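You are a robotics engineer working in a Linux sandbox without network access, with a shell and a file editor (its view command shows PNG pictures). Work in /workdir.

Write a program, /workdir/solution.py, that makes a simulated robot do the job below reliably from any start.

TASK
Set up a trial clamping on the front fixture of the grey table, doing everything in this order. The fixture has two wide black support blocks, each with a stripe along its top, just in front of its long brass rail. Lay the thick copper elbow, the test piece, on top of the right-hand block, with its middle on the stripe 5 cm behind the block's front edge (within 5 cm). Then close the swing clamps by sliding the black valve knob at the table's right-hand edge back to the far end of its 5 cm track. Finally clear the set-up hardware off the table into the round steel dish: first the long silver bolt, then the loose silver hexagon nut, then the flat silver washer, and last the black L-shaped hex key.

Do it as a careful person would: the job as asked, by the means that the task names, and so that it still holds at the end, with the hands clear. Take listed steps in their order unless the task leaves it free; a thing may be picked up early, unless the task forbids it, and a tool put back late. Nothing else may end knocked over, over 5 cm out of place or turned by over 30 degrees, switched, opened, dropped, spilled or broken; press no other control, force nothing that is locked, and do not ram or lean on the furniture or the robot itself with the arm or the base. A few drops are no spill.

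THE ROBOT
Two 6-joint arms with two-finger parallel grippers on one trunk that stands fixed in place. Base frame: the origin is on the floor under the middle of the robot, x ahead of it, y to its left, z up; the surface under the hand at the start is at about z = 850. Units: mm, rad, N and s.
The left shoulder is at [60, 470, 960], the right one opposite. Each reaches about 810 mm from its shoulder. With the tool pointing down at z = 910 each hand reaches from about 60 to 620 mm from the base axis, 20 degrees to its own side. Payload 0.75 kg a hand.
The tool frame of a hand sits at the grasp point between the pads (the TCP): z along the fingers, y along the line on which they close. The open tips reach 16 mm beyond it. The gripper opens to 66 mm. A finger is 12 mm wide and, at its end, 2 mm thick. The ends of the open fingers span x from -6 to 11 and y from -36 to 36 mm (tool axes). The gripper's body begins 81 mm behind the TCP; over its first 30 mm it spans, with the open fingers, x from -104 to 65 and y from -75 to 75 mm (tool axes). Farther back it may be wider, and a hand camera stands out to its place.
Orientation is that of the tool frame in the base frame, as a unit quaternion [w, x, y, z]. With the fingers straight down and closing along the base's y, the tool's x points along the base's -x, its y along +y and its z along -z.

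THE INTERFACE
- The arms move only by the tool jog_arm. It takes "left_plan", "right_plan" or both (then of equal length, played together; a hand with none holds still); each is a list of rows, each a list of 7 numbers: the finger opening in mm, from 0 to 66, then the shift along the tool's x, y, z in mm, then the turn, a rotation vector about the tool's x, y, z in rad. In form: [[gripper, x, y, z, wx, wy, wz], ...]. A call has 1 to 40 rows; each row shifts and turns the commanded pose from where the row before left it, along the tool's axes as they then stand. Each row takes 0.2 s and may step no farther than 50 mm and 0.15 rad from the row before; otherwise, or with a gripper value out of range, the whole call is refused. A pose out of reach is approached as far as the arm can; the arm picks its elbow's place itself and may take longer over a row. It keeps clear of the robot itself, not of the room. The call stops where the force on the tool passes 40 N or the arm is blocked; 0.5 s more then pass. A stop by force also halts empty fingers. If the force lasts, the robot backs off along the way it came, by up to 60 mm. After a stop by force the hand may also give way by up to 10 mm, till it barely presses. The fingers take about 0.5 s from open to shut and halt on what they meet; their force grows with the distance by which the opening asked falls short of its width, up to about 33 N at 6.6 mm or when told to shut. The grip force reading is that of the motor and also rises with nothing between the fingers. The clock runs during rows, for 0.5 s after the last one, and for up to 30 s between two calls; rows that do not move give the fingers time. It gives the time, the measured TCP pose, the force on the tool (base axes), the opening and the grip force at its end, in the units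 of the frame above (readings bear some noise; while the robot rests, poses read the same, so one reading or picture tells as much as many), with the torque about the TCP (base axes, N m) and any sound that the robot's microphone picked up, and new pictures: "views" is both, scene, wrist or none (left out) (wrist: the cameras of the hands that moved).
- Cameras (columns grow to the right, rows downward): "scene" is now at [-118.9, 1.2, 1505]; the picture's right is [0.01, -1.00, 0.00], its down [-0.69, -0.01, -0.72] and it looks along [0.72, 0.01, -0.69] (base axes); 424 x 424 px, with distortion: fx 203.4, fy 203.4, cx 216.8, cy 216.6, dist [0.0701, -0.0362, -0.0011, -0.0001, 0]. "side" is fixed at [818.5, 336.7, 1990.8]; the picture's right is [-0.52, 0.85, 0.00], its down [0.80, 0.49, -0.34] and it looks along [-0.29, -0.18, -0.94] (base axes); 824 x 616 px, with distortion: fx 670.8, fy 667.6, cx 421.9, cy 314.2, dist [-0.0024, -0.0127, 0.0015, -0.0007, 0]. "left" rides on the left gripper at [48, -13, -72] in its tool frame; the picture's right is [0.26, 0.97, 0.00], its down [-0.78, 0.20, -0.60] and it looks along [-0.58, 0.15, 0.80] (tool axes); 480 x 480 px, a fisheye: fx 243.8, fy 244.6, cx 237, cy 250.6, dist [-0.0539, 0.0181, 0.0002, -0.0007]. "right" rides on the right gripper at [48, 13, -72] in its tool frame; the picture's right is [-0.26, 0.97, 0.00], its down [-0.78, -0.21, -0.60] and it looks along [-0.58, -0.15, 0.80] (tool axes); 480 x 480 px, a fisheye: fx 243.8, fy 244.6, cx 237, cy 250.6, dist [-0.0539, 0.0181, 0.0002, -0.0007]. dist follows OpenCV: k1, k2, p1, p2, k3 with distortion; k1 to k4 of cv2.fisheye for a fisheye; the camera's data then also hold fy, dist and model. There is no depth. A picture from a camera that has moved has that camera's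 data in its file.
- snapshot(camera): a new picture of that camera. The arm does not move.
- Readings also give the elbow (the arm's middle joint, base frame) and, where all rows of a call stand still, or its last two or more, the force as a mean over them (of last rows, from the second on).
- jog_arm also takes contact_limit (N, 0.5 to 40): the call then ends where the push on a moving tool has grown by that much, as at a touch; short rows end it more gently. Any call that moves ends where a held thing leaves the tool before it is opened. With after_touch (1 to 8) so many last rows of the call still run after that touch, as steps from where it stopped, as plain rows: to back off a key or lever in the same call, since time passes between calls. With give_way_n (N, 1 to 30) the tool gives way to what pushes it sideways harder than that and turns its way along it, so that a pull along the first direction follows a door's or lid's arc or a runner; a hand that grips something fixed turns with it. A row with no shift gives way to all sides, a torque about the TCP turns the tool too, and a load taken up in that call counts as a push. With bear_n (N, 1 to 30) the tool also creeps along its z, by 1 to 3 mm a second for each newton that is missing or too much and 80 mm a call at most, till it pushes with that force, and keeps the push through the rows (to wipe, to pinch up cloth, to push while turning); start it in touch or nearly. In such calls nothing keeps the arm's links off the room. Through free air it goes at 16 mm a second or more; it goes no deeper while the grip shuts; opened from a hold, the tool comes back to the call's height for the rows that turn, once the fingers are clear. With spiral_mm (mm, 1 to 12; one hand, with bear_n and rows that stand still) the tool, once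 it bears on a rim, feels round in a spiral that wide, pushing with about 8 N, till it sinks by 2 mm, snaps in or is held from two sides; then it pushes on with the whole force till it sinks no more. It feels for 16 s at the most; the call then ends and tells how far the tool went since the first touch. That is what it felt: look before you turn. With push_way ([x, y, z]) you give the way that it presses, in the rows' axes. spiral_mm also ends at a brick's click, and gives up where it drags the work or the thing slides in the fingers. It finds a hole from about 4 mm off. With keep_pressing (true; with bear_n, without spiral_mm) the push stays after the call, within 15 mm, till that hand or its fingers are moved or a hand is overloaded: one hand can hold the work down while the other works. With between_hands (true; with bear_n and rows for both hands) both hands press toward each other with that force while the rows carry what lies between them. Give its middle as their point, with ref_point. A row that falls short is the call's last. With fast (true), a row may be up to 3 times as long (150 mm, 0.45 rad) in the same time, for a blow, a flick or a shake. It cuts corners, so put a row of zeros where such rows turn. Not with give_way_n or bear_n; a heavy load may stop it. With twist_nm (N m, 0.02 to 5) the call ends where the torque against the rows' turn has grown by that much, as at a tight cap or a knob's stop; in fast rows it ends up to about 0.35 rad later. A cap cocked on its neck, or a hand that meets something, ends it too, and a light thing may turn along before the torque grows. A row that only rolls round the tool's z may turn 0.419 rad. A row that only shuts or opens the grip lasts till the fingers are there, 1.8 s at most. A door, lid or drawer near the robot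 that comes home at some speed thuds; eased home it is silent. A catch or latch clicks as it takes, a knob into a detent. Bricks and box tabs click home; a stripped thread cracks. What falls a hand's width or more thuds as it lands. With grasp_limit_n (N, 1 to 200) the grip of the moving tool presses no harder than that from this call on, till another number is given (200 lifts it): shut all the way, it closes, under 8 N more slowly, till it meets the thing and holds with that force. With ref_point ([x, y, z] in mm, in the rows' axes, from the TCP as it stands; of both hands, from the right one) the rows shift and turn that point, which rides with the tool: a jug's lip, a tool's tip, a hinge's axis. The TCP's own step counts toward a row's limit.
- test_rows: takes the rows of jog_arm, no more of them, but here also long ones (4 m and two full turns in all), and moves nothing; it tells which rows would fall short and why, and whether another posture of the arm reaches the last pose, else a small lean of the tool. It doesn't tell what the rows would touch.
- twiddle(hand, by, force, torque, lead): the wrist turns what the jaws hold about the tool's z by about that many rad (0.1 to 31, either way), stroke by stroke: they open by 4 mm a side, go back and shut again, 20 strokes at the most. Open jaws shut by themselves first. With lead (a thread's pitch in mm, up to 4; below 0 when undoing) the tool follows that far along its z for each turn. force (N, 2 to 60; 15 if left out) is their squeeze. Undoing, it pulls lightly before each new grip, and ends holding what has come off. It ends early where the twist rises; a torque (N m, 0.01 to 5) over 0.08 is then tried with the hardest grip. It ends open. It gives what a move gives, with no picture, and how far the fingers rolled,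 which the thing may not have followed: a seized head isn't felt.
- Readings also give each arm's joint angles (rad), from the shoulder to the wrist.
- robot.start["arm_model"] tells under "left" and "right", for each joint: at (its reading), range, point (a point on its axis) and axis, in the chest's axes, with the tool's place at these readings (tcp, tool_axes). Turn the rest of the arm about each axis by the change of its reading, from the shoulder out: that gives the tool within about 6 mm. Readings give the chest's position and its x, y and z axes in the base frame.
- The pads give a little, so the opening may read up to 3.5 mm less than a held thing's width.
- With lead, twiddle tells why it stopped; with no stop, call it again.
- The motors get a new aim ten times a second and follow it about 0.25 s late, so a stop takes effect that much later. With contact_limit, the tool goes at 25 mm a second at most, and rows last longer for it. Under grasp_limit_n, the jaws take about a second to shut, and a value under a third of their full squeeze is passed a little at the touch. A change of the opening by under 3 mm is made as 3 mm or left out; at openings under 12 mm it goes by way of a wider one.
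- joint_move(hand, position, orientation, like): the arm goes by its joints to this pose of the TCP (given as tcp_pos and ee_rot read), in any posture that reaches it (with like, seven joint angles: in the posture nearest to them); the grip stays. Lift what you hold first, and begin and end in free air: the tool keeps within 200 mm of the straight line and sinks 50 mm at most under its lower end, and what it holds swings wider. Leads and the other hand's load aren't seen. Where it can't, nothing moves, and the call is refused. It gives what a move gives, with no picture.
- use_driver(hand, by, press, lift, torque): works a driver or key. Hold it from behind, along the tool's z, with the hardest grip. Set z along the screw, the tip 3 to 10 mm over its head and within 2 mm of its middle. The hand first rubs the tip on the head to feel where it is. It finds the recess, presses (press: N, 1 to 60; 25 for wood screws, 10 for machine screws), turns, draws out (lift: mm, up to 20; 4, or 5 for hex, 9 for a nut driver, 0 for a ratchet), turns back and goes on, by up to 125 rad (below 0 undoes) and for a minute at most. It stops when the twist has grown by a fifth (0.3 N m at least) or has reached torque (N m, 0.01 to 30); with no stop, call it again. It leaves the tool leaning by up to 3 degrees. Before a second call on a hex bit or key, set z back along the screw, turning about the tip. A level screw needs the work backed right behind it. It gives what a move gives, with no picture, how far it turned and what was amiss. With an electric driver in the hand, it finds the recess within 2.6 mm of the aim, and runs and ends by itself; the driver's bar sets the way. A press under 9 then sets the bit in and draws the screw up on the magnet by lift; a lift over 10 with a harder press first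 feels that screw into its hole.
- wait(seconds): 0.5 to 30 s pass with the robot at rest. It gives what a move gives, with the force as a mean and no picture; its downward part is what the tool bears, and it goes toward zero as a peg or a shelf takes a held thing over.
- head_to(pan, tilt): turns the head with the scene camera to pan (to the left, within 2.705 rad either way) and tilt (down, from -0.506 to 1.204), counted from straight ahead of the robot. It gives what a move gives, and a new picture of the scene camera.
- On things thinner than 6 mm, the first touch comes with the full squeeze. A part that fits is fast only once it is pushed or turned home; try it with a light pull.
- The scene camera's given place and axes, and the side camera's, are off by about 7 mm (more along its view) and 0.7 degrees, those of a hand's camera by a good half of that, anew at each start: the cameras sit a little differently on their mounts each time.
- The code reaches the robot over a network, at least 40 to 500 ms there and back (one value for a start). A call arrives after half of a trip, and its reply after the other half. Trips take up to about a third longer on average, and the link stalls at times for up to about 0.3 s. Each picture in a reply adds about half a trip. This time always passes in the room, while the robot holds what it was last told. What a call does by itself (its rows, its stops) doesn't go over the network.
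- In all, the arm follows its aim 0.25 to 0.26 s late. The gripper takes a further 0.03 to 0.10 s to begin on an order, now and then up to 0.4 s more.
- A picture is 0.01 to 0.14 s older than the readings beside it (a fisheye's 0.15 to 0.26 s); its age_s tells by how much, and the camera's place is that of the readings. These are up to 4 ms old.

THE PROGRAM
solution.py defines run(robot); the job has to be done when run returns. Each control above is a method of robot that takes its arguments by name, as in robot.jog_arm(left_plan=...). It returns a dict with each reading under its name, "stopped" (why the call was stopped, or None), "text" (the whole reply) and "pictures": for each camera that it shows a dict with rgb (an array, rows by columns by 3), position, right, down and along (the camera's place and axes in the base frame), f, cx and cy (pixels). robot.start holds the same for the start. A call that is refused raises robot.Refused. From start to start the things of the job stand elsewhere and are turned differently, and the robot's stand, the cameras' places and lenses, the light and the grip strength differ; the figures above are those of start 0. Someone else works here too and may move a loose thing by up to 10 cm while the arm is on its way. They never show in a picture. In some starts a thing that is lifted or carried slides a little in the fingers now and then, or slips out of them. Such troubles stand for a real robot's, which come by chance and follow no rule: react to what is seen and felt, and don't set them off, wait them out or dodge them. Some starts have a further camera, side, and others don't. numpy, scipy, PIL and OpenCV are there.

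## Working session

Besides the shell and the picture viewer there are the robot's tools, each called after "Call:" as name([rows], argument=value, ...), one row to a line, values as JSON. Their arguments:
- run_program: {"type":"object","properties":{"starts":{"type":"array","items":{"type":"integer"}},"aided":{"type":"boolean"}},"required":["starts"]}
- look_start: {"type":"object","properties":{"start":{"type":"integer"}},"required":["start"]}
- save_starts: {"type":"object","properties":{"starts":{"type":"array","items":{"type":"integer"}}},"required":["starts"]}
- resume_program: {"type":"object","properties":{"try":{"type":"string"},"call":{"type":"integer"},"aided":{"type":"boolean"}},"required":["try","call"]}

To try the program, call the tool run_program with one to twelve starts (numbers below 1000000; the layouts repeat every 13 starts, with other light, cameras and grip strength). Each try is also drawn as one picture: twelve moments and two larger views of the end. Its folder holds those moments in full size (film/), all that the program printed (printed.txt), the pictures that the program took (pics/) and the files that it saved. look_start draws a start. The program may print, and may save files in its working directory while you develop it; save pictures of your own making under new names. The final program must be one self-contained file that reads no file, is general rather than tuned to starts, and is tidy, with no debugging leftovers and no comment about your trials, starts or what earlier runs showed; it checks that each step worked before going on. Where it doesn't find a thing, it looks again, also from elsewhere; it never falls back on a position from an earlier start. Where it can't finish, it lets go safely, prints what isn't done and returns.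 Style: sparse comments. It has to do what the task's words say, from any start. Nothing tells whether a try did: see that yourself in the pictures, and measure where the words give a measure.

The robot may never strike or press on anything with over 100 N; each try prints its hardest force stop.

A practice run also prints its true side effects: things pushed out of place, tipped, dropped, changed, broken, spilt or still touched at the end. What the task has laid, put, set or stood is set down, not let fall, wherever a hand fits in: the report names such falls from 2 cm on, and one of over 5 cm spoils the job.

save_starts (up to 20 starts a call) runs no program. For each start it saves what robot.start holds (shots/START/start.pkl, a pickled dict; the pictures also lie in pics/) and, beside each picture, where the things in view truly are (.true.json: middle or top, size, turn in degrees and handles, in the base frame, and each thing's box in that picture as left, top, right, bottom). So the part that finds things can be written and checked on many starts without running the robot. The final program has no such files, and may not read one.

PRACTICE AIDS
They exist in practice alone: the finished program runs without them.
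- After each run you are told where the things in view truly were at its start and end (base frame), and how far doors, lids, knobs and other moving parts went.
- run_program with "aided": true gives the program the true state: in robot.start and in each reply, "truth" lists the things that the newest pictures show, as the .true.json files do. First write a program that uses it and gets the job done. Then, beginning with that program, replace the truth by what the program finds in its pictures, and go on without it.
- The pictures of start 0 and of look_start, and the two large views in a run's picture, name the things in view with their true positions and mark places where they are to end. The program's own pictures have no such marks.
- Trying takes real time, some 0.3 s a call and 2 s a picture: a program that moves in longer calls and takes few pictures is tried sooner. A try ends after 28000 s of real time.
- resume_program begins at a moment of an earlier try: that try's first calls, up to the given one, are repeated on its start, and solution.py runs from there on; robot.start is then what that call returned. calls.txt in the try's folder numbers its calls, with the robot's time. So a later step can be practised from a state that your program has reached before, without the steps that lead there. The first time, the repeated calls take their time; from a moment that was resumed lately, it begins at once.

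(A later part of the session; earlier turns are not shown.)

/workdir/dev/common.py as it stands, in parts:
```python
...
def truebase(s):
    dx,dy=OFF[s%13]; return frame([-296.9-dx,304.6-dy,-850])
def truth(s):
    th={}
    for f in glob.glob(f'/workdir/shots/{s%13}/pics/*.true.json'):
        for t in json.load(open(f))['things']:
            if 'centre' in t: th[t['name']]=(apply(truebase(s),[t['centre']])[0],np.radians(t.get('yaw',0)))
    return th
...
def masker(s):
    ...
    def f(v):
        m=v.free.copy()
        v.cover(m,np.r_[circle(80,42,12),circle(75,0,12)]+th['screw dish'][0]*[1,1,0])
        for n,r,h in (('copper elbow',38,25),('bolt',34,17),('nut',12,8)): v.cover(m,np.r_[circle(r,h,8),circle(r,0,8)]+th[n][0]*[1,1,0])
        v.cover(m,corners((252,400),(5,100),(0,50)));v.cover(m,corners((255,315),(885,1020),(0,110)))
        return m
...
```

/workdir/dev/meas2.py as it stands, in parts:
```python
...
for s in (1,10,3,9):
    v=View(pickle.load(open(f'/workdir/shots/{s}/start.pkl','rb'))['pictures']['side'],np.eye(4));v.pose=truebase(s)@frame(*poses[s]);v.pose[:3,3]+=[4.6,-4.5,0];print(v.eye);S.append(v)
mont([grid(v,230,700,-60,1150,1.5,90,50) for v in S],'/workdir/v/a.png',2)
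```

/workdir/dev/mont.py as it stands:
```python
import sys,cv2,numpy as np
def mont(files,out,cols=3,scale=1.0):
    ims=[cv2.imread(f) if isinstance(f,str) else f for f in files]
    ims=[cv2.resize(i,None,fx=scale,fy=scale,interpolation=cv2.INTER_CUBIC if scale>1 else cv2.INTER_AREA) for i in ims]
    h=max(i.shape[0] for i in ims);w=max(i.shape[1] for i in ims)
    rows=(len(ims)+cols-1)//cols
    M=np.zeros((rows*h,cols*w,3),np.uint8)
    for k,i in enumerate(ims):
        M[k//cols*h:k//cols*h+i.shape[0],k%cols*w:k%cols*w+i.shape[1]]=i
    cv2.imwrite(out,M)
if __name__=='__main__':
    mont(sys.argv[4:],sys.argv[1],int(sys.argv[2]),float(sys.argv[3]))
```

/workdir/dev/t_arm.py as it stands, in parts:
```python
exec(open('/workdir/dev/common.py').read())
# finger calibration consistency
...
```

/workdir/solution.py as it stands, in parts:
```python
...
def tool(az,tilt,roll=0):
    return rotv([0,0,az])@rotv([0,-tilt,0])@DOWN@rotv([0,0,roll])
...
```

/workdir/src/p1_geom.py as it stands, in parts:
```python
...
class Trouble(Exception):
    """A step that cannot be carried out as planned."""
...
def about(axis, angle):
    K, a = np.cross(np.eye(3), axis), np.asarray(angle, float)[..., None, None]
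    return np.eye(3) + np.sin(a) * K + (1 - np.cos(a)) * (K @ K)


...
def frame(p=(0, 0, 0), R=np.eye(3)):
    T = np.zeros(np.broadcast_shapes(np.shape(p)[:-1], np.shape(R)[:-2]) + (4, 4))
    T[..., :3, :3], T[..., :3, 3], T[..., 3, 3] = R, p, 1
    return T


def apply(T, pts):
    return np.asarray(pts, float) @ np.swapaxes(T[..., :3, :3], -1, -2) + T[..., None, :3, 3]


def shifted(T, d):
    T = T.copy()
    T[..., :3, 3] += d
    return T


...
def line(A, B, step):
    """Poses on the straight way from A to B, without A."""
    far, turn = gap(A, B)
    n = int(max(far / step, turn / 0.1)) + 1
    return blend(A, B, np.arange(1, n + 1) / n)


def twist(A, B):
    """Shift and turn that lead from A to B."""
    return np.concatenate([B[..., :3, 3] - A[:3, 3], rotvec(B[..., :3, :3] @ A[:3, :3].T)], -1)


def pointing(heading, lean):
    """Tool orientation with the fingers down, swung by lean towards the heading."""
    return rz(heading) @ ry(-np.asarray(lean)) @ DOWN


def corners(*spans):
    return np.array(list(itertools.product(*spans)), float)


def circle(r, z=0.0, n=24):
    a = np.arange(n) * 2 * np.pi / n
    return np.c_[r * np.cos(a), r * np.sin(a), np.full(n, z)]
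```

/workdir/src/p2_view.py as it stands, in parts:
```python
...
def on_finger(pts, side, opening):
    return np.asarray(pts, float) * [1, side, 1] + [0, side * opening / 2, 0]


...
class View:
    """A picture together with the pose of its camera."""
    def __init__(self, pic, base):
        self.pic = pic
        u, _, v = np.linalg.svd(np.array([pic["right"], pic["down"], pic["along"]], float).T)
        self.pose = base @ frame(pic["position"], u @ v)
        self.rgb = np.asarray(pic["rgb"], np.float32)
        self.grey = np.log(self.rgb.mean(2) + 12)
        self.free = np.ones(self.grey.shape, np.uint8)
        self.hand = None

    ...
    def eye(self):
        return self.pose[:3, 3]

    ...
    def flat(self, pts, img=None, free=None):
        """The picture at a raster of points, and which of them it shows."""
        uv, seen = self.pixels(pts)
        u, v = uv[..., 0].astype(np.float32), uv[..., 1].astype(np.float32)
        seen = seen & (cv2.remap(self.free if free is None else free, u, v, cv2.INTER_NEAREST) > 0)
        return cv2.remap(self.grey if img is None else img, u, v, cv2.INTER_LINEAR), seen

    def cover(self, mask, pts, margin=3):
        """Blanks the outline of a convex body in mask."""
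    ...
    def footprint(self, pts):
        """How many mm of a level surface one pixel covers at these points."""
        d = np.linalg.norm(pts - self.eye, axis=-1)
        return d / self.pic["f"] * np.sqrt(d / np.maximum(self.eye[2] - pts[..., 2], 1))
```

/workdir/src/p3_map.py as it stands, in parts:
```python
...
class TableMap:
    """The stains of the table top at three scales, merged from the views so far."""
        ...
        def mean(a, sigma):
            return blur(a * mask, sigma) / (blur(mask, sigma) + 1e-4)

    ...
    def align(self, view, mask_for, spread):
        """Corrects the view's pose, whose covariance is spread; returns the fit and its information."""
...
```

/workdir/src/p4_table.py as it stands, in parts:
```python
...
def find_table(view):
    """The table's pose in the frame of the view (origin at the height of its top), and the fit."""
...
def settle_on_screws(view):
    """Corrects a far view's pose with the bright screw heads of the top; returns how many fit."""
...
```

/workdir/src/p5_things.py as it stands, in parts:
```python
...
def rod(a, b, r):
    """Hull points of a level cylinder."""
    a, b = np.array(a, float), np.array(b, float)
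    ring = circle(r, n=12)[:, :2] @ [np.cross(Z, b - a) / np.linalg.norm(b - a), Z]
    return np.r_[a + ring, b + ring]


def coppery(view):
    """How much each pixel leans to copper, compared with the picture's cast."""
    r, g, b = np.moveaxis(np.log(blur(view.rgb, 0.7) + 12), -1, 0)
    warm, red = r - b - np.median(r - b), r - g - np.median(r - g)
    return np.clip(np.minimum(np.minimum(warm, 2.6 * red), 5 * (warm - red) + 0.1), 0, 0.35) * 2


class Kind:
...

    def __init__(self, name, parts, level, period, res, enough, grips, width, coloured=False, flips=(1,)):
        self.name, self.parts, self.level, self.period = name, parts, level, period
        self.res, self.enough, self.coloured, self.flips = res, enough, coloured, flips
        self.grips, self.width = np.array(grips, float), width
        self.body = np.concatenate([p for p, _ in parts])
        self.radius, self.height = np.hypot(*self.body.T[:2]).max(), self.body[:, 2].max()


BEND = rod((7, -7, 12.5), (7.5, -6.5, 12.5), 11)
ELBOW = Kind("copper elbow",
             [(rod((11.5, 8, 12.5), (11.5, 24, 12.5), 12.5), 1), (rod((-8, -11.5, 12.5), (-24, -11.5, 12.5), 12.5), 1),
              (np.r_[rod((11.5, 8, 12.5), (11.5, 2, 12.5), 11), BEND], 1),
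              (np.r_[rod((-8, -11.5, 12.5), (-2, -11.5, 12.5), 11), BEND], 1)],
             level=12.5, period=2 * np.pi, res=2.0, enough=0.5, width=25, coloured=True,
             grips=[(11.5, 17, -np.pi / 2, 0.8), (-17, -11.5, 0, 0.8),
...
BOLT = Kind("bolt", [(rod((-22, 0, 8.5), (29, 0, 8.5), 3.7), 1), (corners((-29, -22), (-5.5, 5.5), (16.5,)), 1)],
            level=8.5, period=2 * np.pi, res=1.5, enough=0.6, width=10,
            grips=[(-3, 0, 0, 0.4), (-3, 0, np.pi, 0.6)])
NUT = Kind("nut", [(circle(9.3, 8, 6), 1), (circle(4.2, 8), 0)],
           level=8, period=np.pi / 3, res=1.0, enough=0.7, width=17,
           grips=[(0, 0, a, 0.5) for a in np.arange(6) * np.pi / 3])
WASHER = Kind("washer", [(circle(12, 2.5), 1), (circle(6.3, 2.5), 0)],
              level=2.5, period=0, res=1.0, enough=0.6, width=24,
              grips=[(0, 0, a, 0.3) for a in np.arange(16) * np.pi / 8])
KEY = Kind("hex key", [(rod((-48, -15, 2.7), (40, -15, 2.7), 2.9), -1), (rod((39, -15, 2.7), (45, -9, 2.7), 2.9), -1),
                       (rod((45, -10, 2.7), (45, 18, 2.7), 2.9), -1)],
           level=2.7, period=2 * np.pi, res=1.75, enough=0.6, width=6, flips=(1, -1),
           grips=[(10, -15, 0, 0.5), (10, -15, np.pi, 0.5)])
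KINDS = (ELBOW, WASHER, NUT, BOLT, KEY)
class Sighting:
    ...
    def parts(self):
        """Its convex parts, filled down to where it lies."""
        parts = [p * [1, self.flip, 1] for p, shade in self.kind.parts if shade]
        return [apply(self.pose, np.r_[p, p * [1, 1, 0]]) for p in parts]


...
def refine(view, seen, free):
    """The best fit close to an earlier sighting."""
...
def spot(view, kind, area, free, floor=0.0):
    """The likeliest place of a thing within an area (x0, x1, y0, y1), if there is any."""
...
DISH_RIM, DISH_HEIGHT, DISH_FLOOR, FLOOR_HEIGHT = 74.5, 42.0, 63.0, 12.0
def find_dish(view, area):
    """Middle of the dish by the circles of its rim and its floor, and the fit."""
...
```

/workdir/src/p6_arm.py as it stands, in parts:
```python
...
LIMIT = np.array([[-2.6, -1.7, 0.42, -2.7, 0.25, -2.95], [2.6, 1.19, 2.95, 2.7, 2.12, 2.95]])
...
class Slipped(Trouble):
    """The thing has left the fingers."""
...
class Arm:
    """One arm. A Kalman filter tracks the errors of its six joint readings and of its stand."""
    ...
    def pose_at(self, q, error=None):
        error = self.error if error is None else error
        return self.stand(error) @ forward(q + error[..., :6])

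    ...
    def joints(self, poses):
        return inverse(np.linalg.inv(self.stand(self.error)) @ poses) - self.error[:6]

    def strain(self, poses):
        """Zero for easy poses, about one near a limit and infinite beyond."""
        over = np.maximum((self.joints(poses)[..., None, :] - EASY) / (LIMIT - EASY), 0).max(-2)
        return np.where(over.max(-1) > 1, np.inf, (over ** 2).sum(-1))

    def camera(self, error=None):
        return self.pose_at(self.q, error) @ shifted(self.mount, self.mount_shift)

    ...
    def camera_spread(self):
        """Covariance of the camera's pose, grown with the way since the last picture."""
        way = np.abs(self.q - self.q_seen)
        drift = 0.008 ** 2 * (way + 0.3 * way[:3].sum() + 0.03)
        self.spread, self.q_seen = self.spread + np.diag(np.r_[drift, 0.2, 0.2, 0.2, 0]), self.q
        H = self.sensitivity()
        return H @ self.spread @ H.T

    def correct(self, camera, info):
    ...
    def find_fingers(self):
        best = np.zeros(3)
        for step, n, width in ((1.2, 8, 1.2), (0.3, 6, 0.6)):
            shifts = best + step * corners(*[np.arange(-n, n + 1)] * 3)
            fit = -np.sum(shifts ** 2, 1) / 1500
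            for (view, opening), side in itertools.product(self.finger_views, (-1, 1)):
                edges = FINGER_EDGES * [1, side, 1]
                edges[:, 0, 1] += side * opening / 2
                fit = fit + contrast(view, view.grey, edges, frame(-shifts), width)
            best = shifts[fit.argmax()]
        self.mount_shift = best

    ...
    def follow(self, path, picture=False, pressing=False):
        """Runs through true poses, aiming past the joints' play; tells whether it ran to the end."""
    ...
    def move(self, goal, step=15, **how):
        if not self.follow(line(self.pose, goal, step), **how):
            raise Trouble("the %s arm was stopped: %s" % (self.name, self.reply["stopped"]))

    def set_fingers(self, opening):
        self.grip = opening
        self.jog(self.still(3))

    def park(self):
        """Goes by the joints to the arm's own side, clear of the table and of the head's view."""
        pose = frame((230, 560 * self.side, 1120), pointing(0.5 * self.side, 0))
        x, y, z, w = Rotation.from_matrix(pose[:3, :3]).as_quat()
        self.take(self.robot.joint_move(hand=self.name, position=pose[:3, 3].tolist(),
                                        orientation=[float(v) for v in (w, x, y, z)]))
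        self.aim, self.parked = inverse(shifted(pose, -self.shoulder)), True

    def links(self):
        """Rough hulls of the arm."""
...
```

```bash
cd /workdir; sed -i 's/for step, n, width in ((1.2, 8, 1.2), (0.3, 6, 0.6)):/for step, n, width in ((1.3, 11, 1.2), (0.3, 6, 0.6)):/' src/p6_arm.py
cat > src/p7_plan.py <<'E'


# ---------------------------------------------------------------- planning

def finger_points():
    sections = [(16, -2.5, 7.6, 1.6), (10, -4.5, 9, 4), (3, -7, 10.5, 7), (-5, -9.5, 12.2, 10.2),
                (-14, -12.5, 14.2, 13.8), (-26, -17.5, 16.5, 18), (-38, -22.5, 19, 22), (-52, -29, 27, 27)]
    return np.concatenate([corners(np.linspace(a, b, 3), (0, thick), (z,)) for z, a, b, thick in sections])


FINGER_POINTS = finger_points()
HAND_POINTS = np.r_[corners(np.linspace(-104, 65, 8), np.linspace(-75, 75, 7), (-81,)),
                    corners((-104, -20, 65), (-75, 0, 75), (-111,)), corners((30, 70), (-35, 0, 35), (-64,)),
                    corners((-60, 0, 75), (-50, 0, 50), (-150, -220))]
DISH_STEPS = [circle(DISH_RIM + 2, DISH_HEIGHT), circle(69, 26), circle(DISH_FLOOR, FLOOR_HEIGHT)]


def fingers(opening):
    return np.concatenate([on_finger(FINGER_POINTS, side, opening) for side in (-1, 1)])


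class Room:
    """Heights around the table, and at each height the level distance to whatever is higher."""

    RES, CORNER, SHAPE = 1.5, np.array([-330.0, -300.0]), (690, 1100)

    def __init__(self, bodies):
        self.heights = np.zeros(self.SHAPE, np.float32)
        for pts in bodies:
            cells = np.round((pts[:, :2] - self.CORNER)[:, ::-1] / self.RES * 4).astype(np.int32)
            cv2.fillConvexPoly(self.heights, cv2.convexHull(cells), float(np.round(pts[:, 2].max())), shift=2)
        self.levels = np.unique(self.heights)
        self.space = np.stack([np.zeros(self.SHAPE, np.float16)] + [
            np.minimum(self.RES * cv2.distanceTransform((self.heights <= z).astype(np.uint8), cv2.DIST_L2, 3), 99)
            .astype(np.float16) for z in self.levels])

    def cells(self, pts):
        ij = np.clip(np.round((pts[..., :2] - self.CORNER) / self.RES).astype(int), 0, np.array(self.SHAPE) - 1)
        return ij[..., 0], ij[..., 1]

    def gap(self, pts, below, floor=-np.inf):
        """Least level distance of each set of points, taken that much lower, to anything above the floor."""
        z = np.maximum(pts[..., 2] - below, floor + 0.6)
        return self.space[(np.searchsorted(self.levels, z, "right"), *self.cells(pts))].min(-1).astype(float)

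    def crowding(self, poses, near, floor):
        """Cost of a hand pose whose near points (fingers and load) work on the floor."""
        close, hand = self.gap(apply(poses, near), 2, floor), apply(poses, HAND_POINTS)
        return (np.interp(close, (0, 1, 3, 6, 12), (40, 6, 2, 0.5, 0)) + np.where(self.gap(hand, 5) < 5, np.inf, 0)
                + np.interp(self.gap(hand, 14), (0, 10, 25), (2, 0.6, 0)))


def grasps(arm, thing, room):
    """Ways to take a thing as (cost, tool pose), the best first."""
    kind = thing.kind
    grips = np.repeat(kind.grips, 11, 0)
    lean = np.tile(np.arange(-2, 9) * 0.1, len(kind.grips))
    grips, lean = grips[lean <= grips[:, 3] + 1e-6], lean[lean <= grips[:, 3] + 1e-6]
    R = rz(thing.yaw) @ pointing(grips[:, 2] * thing.flip, lean)
    middle, spare = (kind.level, 2.5) if kind is ELBOW else (kind.height / 2, 0.0)
    depth = (middle - spare - 5 * np.abs(np.sin(lean))) / np.cos(lean)
    at = apply(thing.pose, np.c_[grips[:, 0], grips[:, 1] * thing.flip, np.full(len(grips), middle)])
    poses = frame(at - 2.5 * R[..., 0] - (16 - depth)[:, None] * R[..., 2], R)
    cost = (np.maximum(arm.strain(poses), arm.strain(shifted(poses, PICK_LIFT * Z)))
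            + room.crowding(poses, fingers(kind.width + PICK_SPARE), thing.floor)
            + (lean / grips[:, 3]) ** 2 * (0.1 if kind is ELBOW else 1.5))
    return [(cost[i], poses[i]) for i in np.argsort(cost) if cost[i] < 30]


def lies(thing, room, places, floor, extra=0.0):
    """The roomiest poses for a thing at these places, with their costs."""
    n = {ELBOW: 24, KEY: 48, BOLT: 24}.get(thing.kind, 12)
    yaws = np.tile(np.arange(n) * 2 * np.pi / n, len(places))
    poses = frame(np.c_[np.repeat(places, n, 0), np.full(len(yaws), floor)], rz(yaws))
    cost = np.interp(room.gap(apply(poses, thing.kind.sprinkle * [1, thing.flip, 1]), 2, floor),
                     (0, 1, 3, 6, 12), (20, 4, 1.5, 0.4, 0))
    cost = cost + np.repeat(np.broadcast_to(extra, len(places)), n)
    best = np.argsort(cost + 1e-3 * np.sin(np.arange(len(cost))))[:500]
    return poses[best], cost[best]


def put_down(arm, thing, held, room, goal):
    """Best (cost, tool pose, pose of the thing) to set down a thing that is held at this pose in the tool."""
    poses, cost = goal.lies
    load = apply(held, thing.kind.sprinkle * [1, thing.flip, 1])
    near = np.r_[fingers(thing.kind.width + RELEASE_SPARE), load]
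    out = poses[0, :3, 3] - arm.place
    best = (np.inf, None, None)
    for tilt in np.arange(0, 0.71, 0.1):
        penalty = (tilt / 0.3) ** 2 * (0.6 + thing.kind.radius / 60)
        if penalty > best[0]:
            break
        tipped = frame(poses[:, :3, 3], about(np.cross(out, Z) / np.linalg.norm(out[:2]), tilt) @ poses[:, :3, :3])
        tools = tipped @ np.linalg.inv(held)
        tools[:, 2, 3] += goal.floor - apply(tools, near)[..., 2].min(-1)
        total = cost + penalty + np.maximum(arm.strain(tools), arm.strain(shifted(tools, goal.lift * Z)))
        if arm.load is not None:
            total += 0.4 * np.abs(arm.joints(tools) - arm.q)[:, 5]
        ok = np.flatnonzero(total < best[0])
        if len(ok):
            total = total[ok] + room.crowding(tools[ok], near, goal.floor)
            i = total.argmin()
            if total[i] < best[0]:
                best = (total[i], tools[ok[i]], poses[ok[i]])
    return best


def route(arm, goal, room):
    """A way to the goal that stays within the joints' range and well above all loose things."""
    start = arm.pose
    near = fingers(arm.opening) if arm.load is None else np.r_[fingers(arm.opening), arm.load]
    body = np.r_[near, HAND_POINTS]
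    lowest = min(apply(np.array([start, goal]), near)[..., 2].min(), DISH_HEIGHT + 14) - 2
    wanted = min(room.gap(apply(np.array([start, goal]), body), 8).min(), 12)
    a, b = arm.joints(np.array([start, goal]))
    n = int(max(gap(start, goal)[0] / (30 if arm.load is None else 22), np.abs(b - a).max() / 0.11)) + 1
    s = np.arange(1, n + 1)[:, None] / n
    by_joints = arm.pose_at(a + s * (b - a))
    straight = start[:3, 3] + s * (goal[:3, 3] - start[:3, 3])
    hump = np.sqrt(np.sin(np.pi * s) + 1e-12) * Z
    for lift, curve in itertools.product((0, 20, 45, 80, 130), (0, 0.5, 1)):
        middle = straight + curve * (by_joints[:, :3, 3] - straight)
        path = frame(middle + lift * hump, by_joints[:, :3, :3])
        q = arm.joints(path)
        within = (q > np.minimum(LIMIT[0] - 0.05, a)).all() and (q < np.maximum(LIMIT[1] + 0.03, a)).all()
        if (within and np.abs(np.diff(np.r_[[a], q], axis=0)).max() < 0.45
                and apply(path, body)[..., 2].min() > lowest and room.gap(apply(path, body), 8).min() >= wanted):
            return path
    return None


def viewpoints(arm, target, distance, heading, room):
    """Hand poses (cost, pose) from which the camera sees the target between the open fingers."""
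    c = corners(np.arange(24) * np.pi / 12, np.arange(-1, 8) * 0.1, (0.3, 0.5))
    R = pointing(c[:, 0], c[:, 1])
    sight = np.c_[-np.sin(c[:, 2]), np.zeros(len(c)), np.cos(c[:, 2])] * distance + [48, 0, -72]
    poses = frame(target - np.einsum("nij,nj->ni", R, sight), R)
    body = apply(poses, np.r_[fingers(66), HAND_POINTS])
    cost = (2 * arm.strain(poses) + 4 * (c[:, 1] + c[:, 2] - 0.4) ** 2 + 1.5 * (1 - np.cos(c[:, 0] - heading))
            + np.where((room.gap(body, 25) < 25) | (body[..., 2].min(-1) < DISH_HEIGHT + 20), np.inf, 0))
    return [(cost[i], poses[i]) for i in np.argsort(cost)[:8] if cost[i] < np.inf]
E
python - <<'E'
s=open('/workdir/src/p7_plan.py').read()
s=s.replace("FINGER_POINTS = finger_points()\n","PICK_LIFT, PICK_SPARE, RELEASE_SPARE = 58.0, 16.0, 7.0\nFINGER_POINTS = finger_points()\n")
open('/workdir/src/p7_plan.py','w').write(s)
s=open('/workdir/src/p5_things.py').read()
s=s.replace("""        self.radius, self.height = np.hypot(*self.body.T[:2]).max(), self.body[:, 2].max()
""","""        self.radius, self.height = np.hypot(*self.body.T[:2]).max(), self.body[:, 2].max()
        self.sprinkle = np.concatenate([sprinkle(p) for p in solid or [p for p, shade in parts if shade]])
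""").replace("coloured=False, flips=(1,)):","coloured=False, flips=(1,),\n                 solid=None):")
s=s.replace('''def coppery(''','''def sprinkle(pts):
    """Points some 8 mm apart around the foot of a convex part."""
    hull = cv2.convexHull(pts[:, :2].astype(np.float32))[:, 0]
    ring = np.r_[hull, hull[:1]]
    run = np.r_[0, np.cumsum(np.linalg.norm(np.diff(ring, axis=0), axis=1))]
    s = np.linspace(0, run[-1], int(run[-1] / 8) + 1, endpoint=False)
    return np.c_[np.interp(s, run, ring[:, 0]), np.interp(s, run, ring[:, 1]), np.zeros(len(s))]


def coppery(''')
s=s.replace("""        self.body = np.concatenate([p for p, _ in parts])
        self.radius, self.height = np.hypot(*self.body.T[:2]).max(), self.body[:, 2].max()
        self.sprinkle = np.concatenate([sprinkle(p) for p in solid or [p for p, shade in parts if shade]])
""","""        self.solid = solid or [p for p, shade in parts if shade]
        body = np.concatenate(self.solid)
        self.radius, self.height = np.hypot(*body.T[:2]).max(), body[:, 2].max()
        self.sprinkle = np.concatenate([sprinkle(p) for p in self.solid])
""")
s=s.replace("""            grips=[(-3, 0, 0, 0.4), (-3, 0, np.pi, 0.6)])""","""            grips=[(-3, 0, 0, 0.4), (-3, 0, np.pi, 0.6)],
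            solid=[rod((-22, 0, 8.5), (29, 0, 8.5), 5), corners((-29, -22), (-10, 10), (17,))])""")
s=s.replace("parts = [p * [1, self.flip, 1] for p, shade in self.kind.parts if shade]","parts = [p * [1, self.flip, 1] for p in self.kind.solid]")
open('/workdir/src/p5_things.py','w').write(s)
E
cat > src/p8_job.py <<'E'


# ---------------------------------------------------------------- the job

ELBOW_SPOT = np.array([BLOCK[0, 0] + 50, BLOCK[1].mean() - 13])
TOP = (-10, 312, -10, 1215)


class Goal:
    """Where a thing may be set down: its poses with their costs, their height and the hand's lift."""

    def __init__(self, lies_, floor, lift):
        self.lies, self.floor, self.lift = lies_, floor, lift


def around(xy, reach):
    return (max(xy[0] - reach, TOP[0]), min(xy[0] + reach, TOP[1]), max(xy[1] - reach, TOP[2]), min(xy[1] + reach, TOP[3]))


class Job:
    def __init__(self, robot):
        self.robot = robot
        self.arms = [Arm(robot, "left"), Arm(robot, "right")]
        self.map = TableMap()
        self.loose, self.things = list(KINDS), {}
        self.dish, self.dish_blur, self.contents = None, 9.0, []
        self.last_seen = {}

    # ------------------------------------------------ seeing

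    def get_bearings(self):
        """Finds the table with the head camera and starts the map from that picture."""
        for arm in self.arms:
            arm.park()
        level, pan, pic = frame(-TABLE_HEIGHT * Z), 0.0, self.robot.start["pictures"]["scene"]
        for other_pan in (0.0, 0.6, -0.6, 1.1, -1.1, 0.3, -0.3):
            table, fit = find_table(View(pic, level))
            x, y = apply(table, [(150, 420, 0)])[0, :2] - pic["position"][:2]
            pan = np.arctan2(y, x) if fit > 0.4 else other_pan
            pic = self.robot.head_to(pan=float(pan), tilt=0.8)["pictures"]["scene"]
            table, fit = find_table(View(pic, level))
            base = np.linalg.inv(table) @ level
            view = View(pic, base)
            for arm in self.arms:
                arm.base = base
                for link in arm.links():
                    view.cover(view.free, link, 1)
            if fit > 0.45 and settle_on_screws(view) >= 5:
                self.notice_dish(view)
                self.map.add(view, self.bare(view))
                return
        raise Trouble("the table was not found")

    def without_fixture(self, view):
        free = view.free.copy()
        for body in FIXED:
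            view.cover(free, body, 1)
        if self.dish is not None:
            view.cover(free, np.r_[circle(DISH_RIM + 3, DISH_HEIGHT, 16), circle(70, 0, 16)] + np.r_[self.dish, 0], 1)
        return free

    def bare(self, view, free=None, but=None):
        """Mask of the pixels that show none of the known things."""
        free = self.without_fixture(view) if free is None else free.copy()
        for thing in self.things.values():
            for part in thing.parts if thing.kind is not but else ():
                view.cover(free, part, 2)
        return free

    def look(self, arm):
        """Locates the hand by its latest picture and brings the things' places up to date."""
        spread = arm.camera_spread()
        view = arm.view()
        guess = view.pose.copy()
        for turn in [np.zeros(3)] + [s * axis for axis in (Z, X, Y) for s in (2, -2)]:
            view.pose = frame(guess[:3, 3], rot(turn * np.sqrt(np.diag(spread)[3:])) @ guess[:3, :3])
            match, info = self.map.align(view, self.bare, spread * (1 + turn @ turn))
            off = twist(guess, view.pose)
            view.sure = match > 0.4 and off @ np.linalg.solve(spread + np.diag([4] * 3 + [1e-4] * 3), off) < 50
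            if view.sure:
                arm.correct(view.pose, info)
                break
        view.pose = arm.camera()
        if view.sure:
            self.notice_dish(view)
            self.notice_things(view)
            self.map.add(view, self.bare(view))
        return view

    def notice_dish(self, view):
        xy, fit, known = self.dish, 0.0, self.dish is not None
        if known:
            shown = view.flat((circle(DISH_RIM, DISH_HEIGHT) + np.r_[xy, 0])[None])[1].mean()
            if shown < 0.4 or view.footprint(np.r_[xy, 0]) > max(2.2, self.dish_blur):
                return False
            xy, fit = find_dish(view, around(xy, 14))
        if fit < 0.3:
            wide = find_dish(view, around(self.dish, 130) if known else (20, 280, 20, 1100))
            xy, fit = max((xy, fit), wide, key=lambda found: found[1])
        if fit < 0.22:
            return False
        blur_mm = view.footprint(np.r_[xy, 0])
        if not known or np.linalg.norm(xy - self.dish) > 6 or blur_mm < 1.2 * self.dish_blur:
            self.dish, self.dish_blur = xy, blur_mm
        return True

    def notice_things(self, view):
        fixture = self.without_fixture(view)
        ahead = view.eye[:2] + 0.5 * view.eye[2] * view.pose[:2, 2]
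        area = around(ahead, 1.1 * view.eye[2])
        if area[1] - area[0] < 40 or area[3] - area[2] < 40:
            return
        for kind in self.loose:
            known, free = self.things.get(kind), self.bare(view, fixture, but=kind)
            if known is not None:
                shown = view.flat(np.concatenate(known.parts)[None], None, free)[1].mean()
                if shown < 0.85 or view.footprint(np.r_[known.xy, 0]) > max(1.3, known.blur_mm):
                    continue
                again = refine(view, known, free)
                if again.score > 0.85 * kind.enough:
                    if again.blur_mm < 1.3 * known.blur_mm or np.linalg.norm(again.xy - known.xy) > 4:
                        self.things[kind] = again
                    continue
                self.last_seen[kind] = self.things.pop(kind).xy
            found = spot(view, kind, area, free)
            if found is not None and found.score > kind.enough and found.blur_mm < 1.9:
                self.things[kind] = found

    def look_at(self, target, distance, heading=0.0, arms=None):
        """Takes a picture of a place with the hand that does it most easily."""
        room = self.room()
        options = [(cost + 0.8 * arm.parked, arm, pose) for arm in arms or self.arms
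                   for cost, pose in viewpoints(arm, np.array(target, float), distance, heading, room)]
        if not options:
            return None
        _, arm, pose = min(options, key=lambda option: option[0])
        if arm.load is None:
            arm.grip = 66.0
        self.travel(arm, pose, picture=True)
        return self.look(arm)

    def search(self, kinds):
        """Looks over the table until these things and the dish are found."""
        places = [((*xy, 0), 230, heading) for kind, xy in self.last_seen.items() if kind in kinds
                  and kind not in self.things for heading in (0, 1.3, -1.3)]
        places += [((130, y, 0), 260, 0) for y in (90, 280, 470, 660, 850)]
        places += [((x, y, 0), 230, heading) for x, heading in ((200, 0.9), (60, -0.9)) for y in range(60, 1150, 170)]
        for place in places:
            if self.dish is not None and all(kind in self.things for kind in kinds):
                break
            self.look_at(*place)

    # ------------------------------------------------ moving

    def room(self, but=None):
        bodies = [circle(7, 3, 8) + head * [1, 1, 0] for head in SCREW_HEADS] + FIXED
        bodies += [circle(95, 170) + arm.place * [1, 1, 0] for arm in self.arms]
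        bodies += [part for thing in self.things.values() if thing.kind is not but for part in thing.parts]
        bodies.sort(key=lambda pts: pts[:, 2].max())
        if self.dish is not None:
            bodies += [pts + np.r_[self.dish, 0] for pts in DISH_STEPS + self.contents]
        return Room(bodies)

    def travel(self, arm, goal, picture=False):
        for other in self.arms:
            if other is not arm and not other.parked:
                self.retire(other)
        room = self.room()
        for _ in range(4):
            path = route(arm, goal, room)
            if path is None:
                ready = arm.pose_at(np.array([(arm.q[0] + arm.joints(goal)[0]) / 2, 0.15, 1.5, 0, 1.2, 0]))
                path = route(arm, ready, room)
                if path is None:
                    break
                arm.follow(path)
            elif arm.follow(path, picture):
                return
        raise Trouble("the %s hand found no free way" % arm.name)

    def retire(self, arm):
        """Takes the empty hand up and back to its own side."""
        rest = arm.base @ frame((230, 560 * arm.side, 1120), pointing(0.5 * arm.side, 0))
        path = route(arm, rest, self.room())
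        if path is None or not arm.follow(path):
            arm.park()
        arm.parked = True

    def touch_down(self, arm, pose, push):
        """Lowers the hand to the pose and on until the readings show that it rests on something."""
        for deeper in np.arange(4) * 4.0 + push:
            goal = shifted(pose, -deeper * Z)
            arm.move(goal, 3, pressing=True)
            if arm.pose[2, 3] - goal[2, 3] > 0.6 * push:
                return True
        return False

    def steer(self, arm, pose):
        """Moves to the pose and corrects by the readings."""
        for _ in range(3):
            arm.move(pose, 12)
            if np.linalg.norm((arm.pose - pose)[:2, 3]) < 1.3 and gap(arm.pose, pose)[1] < 0.02:
                break

    # ------------------------------------------------ picking and placing

    def plan(self, thing, goal_for, arms):
        """The best (cost, arm, grasp) with which the thing can also be set down."""
        room = self.room(but=thing.kind)
        goal = goal_for(thing, room)
        options = sorted(((cost + 0.5 * arm.parked, arm, pose) for arm in arms for cost, pose in grasps(arm, thing, room)),
                         key=lambda option: option[0])
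        best = (np.inf, None, None)
        for cost, arm, pose in options:
            if not arm.parked:
                cost += 0.1 * abs(arm.joints(pose)[5] - arm.q[5])
            if cost + goal.lies[1].min() < best[0] - 0.15:
                cost += put_down(arm, thing, np.linalg.inv(pose) @ thing.pose, room, goal)[0]
                best = min(best, (cost, arm, pose), key=lambda option: option[0])
        return best

    def pick(self, kind, goal_for):
        """Finds the thing and lifts it; returns the arm, the sighting and its pose in the tool."""
        arm = held = None
        for _ in range(6):
            self.search([kind])
            if kind not in self.things:
                raise Trouble("the %s was not found" % kind.name)
            thing = self.things[kind]
            if held is None or gap(thing.pose, planned)[0] > 8 or gap(thing.pose, planned)[1] > 0.35:
                _, arm, grasp = self.plan(thing, goal_for, self.arms)
                if arm is None:
                    raise Trouble("no hand can take the %s where it has to go" % kind.name)
                held = np.linalg.inv(grasp) @ thing.pose
            planned = thing.pose
            arm.grip = 66.0
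            self.travel(arm, shifted(thing.pose @ np.linalg.inv(held), PICK_LIFT * Z), picture=True)
            thing.blur_mm = 9.0
            self.look(arm)
            fresh = self.things.get(kind, thing)
            if fresh is not thing and gap(fresh.pose, planned)[0] < 8 and gap(fresh.pose, planned)[1] < 0.35:
                break
            if fresh is thing:
                self.last_seen[kind] = self.things.pop(kind, thing).xy
        else:
            raise Trouble("the %s could not be made out from close by" % kind.name)
        self.grasp(arm, fresh, fresh.pose @ np.linalg.inv(held))
        return arm, fresh, held

    def grasp(self, arm, thing, pose):
        kind = thing.kind
        arm.grip = kind.width + PICK_SPARE
        self.steer(arm, shifted(pose, (kind.height + 8) * Z))
        if kind is ELBOW:
            arm.move(pose, 6)
        else:
            self.touch_down(arm, pose, 4.0)
        arm.set_fingers(0.0)
        self.last_seen[kind] = self.things.pop(kind).xy
        if not max(kind.width - 5, 1.2) < arm.opening < kind.width + 4:
            arm.set_fingers(kind.width + PICK_SPARE)
            arm.move(shifted(pose, PICK_LIFT * Z))
            raise Slipped("the fingers missed the %s" % kind.name)
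        arm.load = apply(np.linalg.inv(pose) @ thing.pose, kind.sprinkle * [1, thing.flip, 1])
        self.loose.remove(kind)
        arm.move(shifted(pose, PICK_LIFT * Z), 10)

    def release(self, arm, kind, pose, lift):
        arm.load = None
        arm.set_fingers(arm.opening + 2 + RELEASE_SPARE)
        arm.move(shifted(pose, lift * Z), 10)

    def transfer(self, kind, goal_for, place):
        for _ in range(6):
            try:
                return place(*self.pick(kind, goal_for))
            except Slipped as slip:
                print("%s: %s; looking for it again" % (kind.name, slip))
                if kind not in self.loose:
                    self.loose.append(kind)
                    self.last_seen[kind] = next(arm for arm in self.arms if not arm.parked).pose[:2, 3]
        raise Trouble("the %s kept slipping" % kind.name)

    # ------------------------------------------------ the steps

    def on_block(self, thing, room):
        short = np.array([0.0, 6, 12, 18])
        places = ELBOW_SPOT - short[:, None] * [1, 0]
        return Goal(lies(thing, room, places, BLOCK[2, 1], (short / 12) ** 2), BLOCK[2, 1], 32)

    def lay_elbow(self):
        self.transfer(ELBOW, self.on_block, self.set_on_block)

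    def set_on_block(self, arm, thing, held):
        room = self.room()
        goal = self.on_block(thing, room)
        _, pose, lie = put_down(arm, thing, held, room, goal)
        if pose is None:
            raise Trouble("the block is out of reach")
        self.travel(arm, shifted(pose, goal.lift * Z), picture=True)
        self.steer(arm, shifted(pose, 14 * Z))
        self.touch_down(arm, pose, 5.0)
        self.release(arm, ELBOW, pose, goal.lift)

    def close_clamps(self):
        room = Room([body for body in FIXED])
        c = corners(np.arange(-3, 4) * 0.15, np.arange(0.45, 0.9, 0.1))
        R = pointing(c[:, 0], c[:, 1])
        touch = frame(np.array([KNOB[0, 0], KNOB[1].mean(), 38]) - 16 * R[..., 2] + 2.5 * R[..., 0], R)
        options = []
        for arm in self.arms:
            cost = np.max([arm.strain(shifted(touch, d)) for d in ((-20, 0, 50), (-20, 0, 0), (KNOB_TRAVEL + 10, 0, 0))], 0)
            cost += c[:, 0] ** 2 + (c[:, 1] - 0.6) ** 2 + self.room().crowding(shifted(touch, -20 * X), fingers(0), 0)
            options.append((cost.min(), arm, touch[cost.argmin()]))
        cost, arm, touch = min(options, key=lambda option: option[0])
        self.look_at((230, 70, 0), 210, 0, [arm])
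        arm.grip = 0.0
        self.travel(arm, shifted(touch, (-20, 0, 45)))
        self.steer(arm, shifted(touch, -14 * X))
        for x in (10, 20, 30, 40, 50, 56, 62):
            arm.follow(line(arm.pose, shifted(touch, x * X), 5), pressing=True)
            print(x, (arm.pose - touch)[:3, 3], arm.reply[arm.name + "_ft_force"], arm.reply["text"][-150:] if x == 62 else "")
        arm.move(shifted(touch, 35 * X))
        arm.move(shifted(touch, (20, 0, 45)))
        self.look_at((230, 70, 0), 210, 0, [arm])

    def in_dish(self, thing, room):
        places = corners(*[np.arange(-54, 55, 4.0)] * 2)
        places = places[np.linalg.norm(places, axis=1) < DISH_FLOOR - 8]
        return Goal(lies(thing, room, places + self.dish, FLOOR_HEIGHT), FLOOR_HEIGHT, 46)

    def clear(self, kind):
        self.transfer(kind, self.in_dish, self.set_in_dish)

    def set_in_dish(self, arm, thing, held):
        pose = None
        for _ in range(4):
            room, dish = self.room(), self.dish
            goal = self.in_dish(thing, room)
            _, new, lie = put_down(arm, thing, held, room, goal)
            if new is None:
                raise Trouble("the dish is out of reach")
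            if pose is not None and gap(new, pose)[0] < 60:
                break
            pose = new
            self.travel(arm, shifted(pose, (goal.lift + 12) * Z), picture=True)
            self.dish_blur = 9.0
            view = self.look(arm)
            self.notice_screws(view)
        self.travel(arm, shifted(new, goal.lift * Z))
        self.steer(arm, shifted(new, 16 * Z))
        arm.move(shifted(new, 1.5 * Z), 5, pressing=True)
        self.release(arm, thing.kind, new, goal.lift + 12)
        arm.follow([arm.pose], picture=True)
        laid = Sighting(thing.kind, lie[:2, 3] - self.dish, np.arctan2(lie[1, 0], lie[0, 0]), thing.flip, floor=FLOOR_HEIGHT)
        self.contents += laid.parts

    def notice_screws(self, view):
        pass


def run(robot):
    job = Job(robot)
    steps = [("lay the copper elbow on the block", job.lay_elbow), ("close the swing clamps", job.close_clamps)]
    steps += [("put the %s into the dish" % kind.name, lambda kind=kind: job.clear(kind))
              for kind in (BOLT, NUT, WASHER, KEY)]
    try:
        job.get_bearings()
        job.search(KINDS)
        while steps:
            steps[0][1]()
            steps.pop(0)
    except (Trouble, robot.Refused) as trouble:
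        print("Stopped: %s. Not done: %s." % (trouble, "; ".join(name for name, _ in steps)))
    for arm in job.arms:
        if not arm.parked:
            job.retire(arm)
E
sed -i 's/        self.hand = None/        self.sure = False/' src/p2_view.py
cat > dev/hook.py <<'E'


# ---- dev hook
import pickle as _pk, time as _tm, traceback as _tb
np.set_printoptions(precision=1, suppress=True, linewidth=200)
_LOG = []
def _wrap(cls, name, after):
    f = getattr(cls, name)
    def g(self, *a, **k):
        r = f(self, *a, **k)
        after(self, r, *a, **k)
        return r
    setattr(cls, name, g)
def _al(self, r, view, m, spread): self.last = r[0]; self.tries = getattr(self, 'tries', 0) + 1
_wrap(TableMap, 'align', _al)
_look = Job.look
def _lk(self, arm):
    g = arm.camera(); p0 = arm.pose; old = dict(self.things); d0 = self.dish; self.map.tries = 0
    v = _look(self, arm)
    ch = {k.name[0]: (t.xy.round(1).tolist(), int(np.degrees(t.yaw)), int(100 * t.score)) for k, t in self.things.items() if old.get(k) is not t}
    lost = [k.name for k in old if k not in self.things]
    print('L%d t%.0f %s at %s m%.2f/%d dp %s da %.1f' % (len([e for e in _LOG if e[0] == 'look']), arm.reply['t'], arm.name[0], arm.pose[:3, 3].round(), self.map.last, self.map.tries,
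          (arm.pose - p0)[:3, 3], np.degrees(gap(p0, arm.pose)[1])), '' if v.sure else 'UNSURE', ch or '', ('LOST', lost) if lost else '', ('dish', self.dish) if self.dish is not d0 else '')
    _LOG.append(('look', v.pic, v.pose, arm.pose, arm.opening, arm.name, arm.q, arm.mount_shift, arm.load, self.dish))
    return v
Job.look = _lk
def _jog(self, r, rows, picture=False):
    if self.reply['stopped']: print('  STOP', self.name, self.pose[:3, 3], self.reply['stopped'], self.reply[self.name + '_ft_force'])
    if picture and self.name in (self.reply.get('pictures') or {}): _LOG.append(('pic', self.reply['pictures'][self.name], self.camera(), self.pose, self.opening, self.name))
_wrap(Arm, 'jog', _jog)
_wrap(Arm, 'set_fingers', lambda s, r, o: print('  fingers %.0f -> %.1f at' % (o, s.opening), s.pose[:3, 3], 'F', s.reply[s.name + '_ft_force']))
_wrap(Job, 'touch_down', lambda s, r, arm, pose, push: print('  touch', r, (arm.pose - pose)[:3, 3], 'ang %.1f' % np.degrees(gap(arm.pose, pose)[1])))
_wrap(Job, 'plan', lambda s, r, th, g, a: print(' plan', th.kind.name, '%.1f' % r[0], r[1] and (r[1].name, 'lean %.0f' % np.degrees(np.arccos(-r[2][2, 2])), r[1].joints(r[2]).round(2).tolist())))
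_wrap(Job, 'release', lambda s, r, arm, kind, pose, lift: print('  released', kind.name, pose[:3, 3], 'lean %.0f' % np.degrees(np.arccos(-pose[2, 2]))))
_run = run
def run(robot):
    t = _tm.process_time()
    try:
        _run(robot)
    except Exception:
        print(_tb.format_exc())
    print('cpu %.0f' % (_tm.process_time() - t))
    _pk.dump(_LOG, open('log.pkl', 'wb'))
E
cat > build.sh <<'E'
#!/bin/sh
cd /workdir; cat src/p*.py > solution.py; [ "$1" = final ] || cat dev/hook.py >> solution.py; python -c "import ast;ast.parse(open('solution.py').read())"
E
chmod +x build.sh; ./build.sh
cat > dev/t_plan.py <<'E'
exec(open('/workdir/dev/common.py').read())
for s in range(13):
    class R: start=pickle.load(open(f'/workdir/shots/{s}/start.pkl','rb'))
    j=Job(R);th=truth(s)
    for a in j.arms: a.base=truebase(s);a.parked=True
    j.dish=th['screw dish'][0][:2]
    j.contents=[corners((-28,32),(-23,24),(18,))@rz(th['screw dish'][1]).T]
    for k in KINDS: j.things[k]=Sighting(k,th[k.name][0][:2],th[k.name][1],1)
    out=[]
    for k in (ELBOW,BOLT,NUT,WASHER,KEY):
        t=time.time();gf=j.on_block if k is ELBOW else j.in_dish;x=j.things[k]
        c,a,p=j.plan(x,gf,j.arms)
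        if a is None: out.append(k.name[0]+' NONE');continue
        room=j.room(but=k);held=np.linalg.inv(p)@x.pose;c2,tool,lie=put_down(a,x,held,room,gf(x,room))
        tilt=np.degrees(np.arccos(np.clip((tool@held)[2,2],-1,1)))
        out.append('%s %s c%.1f/%.1f l%d t%d L%d %.1fs'%(k.name[0],a.name[0],c-c2,c2,np.degrees(np.arccos(-p[2,2])),tilt+.5,np.degrees(np.arccos(-tool[2,2])),time.time()-t)+(' x%d'%lie[0,3] if k is ELBOW else ''))
        del j.things[k]
        if k is not ELBOW: j.contents+=Sighting(k,lie[:2,3]-j.dish,np.arctan2(lie[1,0],lie[0,0]),1,floor=12).parts
    print(s,' | '.join(out))
E
python dev/t_plan.py
```

```text
0 c l c0.8/0.3 l40 t6 L45 0.3s x456 | b r c1.1/1.8 l11 t6 L15 0.3s | n r c0.7/1.2 l11 t17 L27 0.4s | w l c0.7/1.2 l5 t6 L4 0.6s | h l c0.5/7.2 l0 t17 L17 0.6s
1 c l c0.6/0.1 l40 t6 L45 0.2s x456 | b r c0.5/1.2 l0 t6 L5 0.3s | n r c6.9/0.5 l22 t0 L22 0.2s | w l c0.7/4.0 l5 t23 L20 2.0s | h l c1.6/19.4 l17 t40 L53 0.4s
2 c l c0.6/0.3 l40 t6 L45 0.3s x456 | b r c0.6/1.3 l5 t6 L10 0.3s | n r c0.7/0.6 l11 t11 L20 0.4s | w l c0.8/1.1 l5 t0 L5 0.9s | h NONE
3 c l c0.5/0.1 l22 t6 L28 0.2s x456 | b l c0.5/0.9 l5 t6 L3 0.3s | n l c0.5/0.4 l0 t6 L5 0.4s | w l c0.5/1.2 l0 t6 L5 1.1s | h l c2.4/9.6 l28 t23 L11 0.9s
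4 c l c0.6/0.1 l40 t6 L45 0.3s x456 | b r c0.7/1.6 l11 t11 L22 0.3s | n r c0.6/1.1 l5 t11 L16 0.7s | w l c0.7/1.3 l5 t11 L10 1.0s | h l c0.6/8.8 l5 t17 L22 0.5s
5 c l c0.6/0.3 l40 t6 L45 0.3s x456 | b r c0.7/1.4 l11 t11 L21 0.3s | n r c0.5/0.6 l0 t6 L5 0.5s | w l c1.2/4.3 l11 t23 L29 1.8s | h l c0.5/12.0 l0 t40 L40 0.6s
6 c l c0.6/0.6 l28 t11 L39 0.3s x456 | b l c0.7/1.1 l5 t6 L10 0.4s | n l c0.6/0.5 l5 t0 L5 0.3s | w l c0.5/1.2 l0 t6 L5 0.4s | h l c0.6/22.1 l5 t17 L21 0.7s
7 c l c0.6/0.1 l40 t0 L40 0.3s x456 | b r c0.5/1.9 l5 t6 L10 0.3s | n r c0.5/1.3 l0 t11 L11 0.6s | w l c0.5/0.9 l0 t11 L11 0.4s | h l c0.5/21.4 l0 t11 L11 0.6s
8 c l c0.8/0.3 l40 t6 L45 0.3s x456 | b r c0.9/3.7 l17 t17 L33 0.4s | n r c0.5/2.9 l0 t23 L22 1.0s | w l c0.7/0.9 l5 t0 L5 0.2s | h l c0.5/8.8 l0 t6 L5 0.7s
9 c l c0.5/0.1 l17 t0 L17 0.2s x456 | b l c0.6/0.9 l5 t6 L0 0.3s | n l c0.5/0.4 l0 t6 L5 0.4s | w l c0.7/1.1 l5 t0 L5 1.0s | h l c0.5/21.8 l0 t17 L17 0.5s
10 c r c0.6/1.3 l40 t17 L57 0.3s x456 | b r c0.7/1.4 l0 t6 L5 0.4s | n r c0.8/0.3 l11 t0 L11 0.2s | w r c0.5/1.2 l0 t6 L5 0.7s | h r c0.5/6.4 l0 t11 L11 0.8s
11 c l c0.6/0.3 l40 t6 L45 0.3s x456 | b r c0.9/1.5 l11 t6 L15 0.4s | n r c0.7/1.6 l11 t17 L26 0.8s | w l c0.7/2.3 l5 t17 L18 1.6s | h l c0.5/8.3 l0 t23 L22 0.6s
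12 c l c0.7/0.3 l40 t6 L45 0.3s x456 | b r c0.5/1.1 l0 t6 L5 0.3s | n r c0.6/0.6 l5 t11 L15 0.4s | w l c0.7/1.6 l5 t6 L4 0.5s | h l c0.6/10.1 l5 t17 L21 0.7s<string>:775: RuntimeWarning: overflow encountered in multiply
```

Call:
run_program(starts=[0])

```text
start 0: the program ran to its end; ended at 21 s after 9 calls; force stops 0; side effects: none; picture: runs/006_start0/film.png
truly, at the start (base frame, mm): copper elbow middle [339.0, 358.0, 862.0], turned 177.0 degrees; front fixture top [745.0, 355.0, 940.0], turned -90.0 degrees; clamp slide valve middle [599.0, -248.0, 884.0], slid to 0.0 (shut 0.0, open 50.0); bolt middle [333.0, -216.0, 859.0], turned -52.0 degrees; screw dish middle [406.0, 55.0, 871.0], turned 6.0 degrees; nut middle [483.0, -70.0, 854.0], turned 89.0 degrees; washer middle [344.0, 180.0, 851.0], turned 143.0 degrees; hex key middle [429.0, 214.0, 852.0], turned -163.0 degrees; screw middle [388.0, 71.0, 867.0], turned 22.0 degrees; screw middle [390.0, 53.0, 867.0], turned 14.0 degrees; screw middle [393.0, 36.0, 867.0], turned 6.0 degrees; screw middle [424.0, 75.0, 867.0], turned 26.0 degrees; screw middle [425.0, 57.0, 867.0], turned 18.0 degrees; screw middle [428.0, 39.0, 867.0], turned 10.0 degrees
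truly, at the end (base frame, mm): copper elbow middle [339.0, 358.0, 862.0], turned 177.0 degrees; front fixture top [745.0, 355.0, 940.0], turned -90.0 degrees; clamp slide valve middle [599.0, -248.0, 884.0], slid to 0.0 (shut 0.0, open 50.0); bolt middle [333.0, -216.0, 859.0], turned -52.0 degrees; screw dish middle [406.0, 55.0, 871.0], turned 6.0 degrees; nut middle [483.0, -70.0, 854.0], turned 89.0 degrees; washer middle [344.0, 180.0, 851.0], turned 143.0 degrees; hex key middle [429.0, 214.0, 852.0], turned -163.0 degrees; marker pen middle [423.0, 706.0, 859.0], turned -90.0 degrees
truly, parts that move: clamp slide valve slides from 0 (shut) to 50 (open) mm: 0 at the start, 0 to 0 on the way, 0 at the end
Stopped: the table was not found. Not done: lay the copper elbow on the block; close the swing clamps; put the bolt into the dish; put the nut into the dish; put the washer into the dish; put the hex key into the dish.
cpu 6
```

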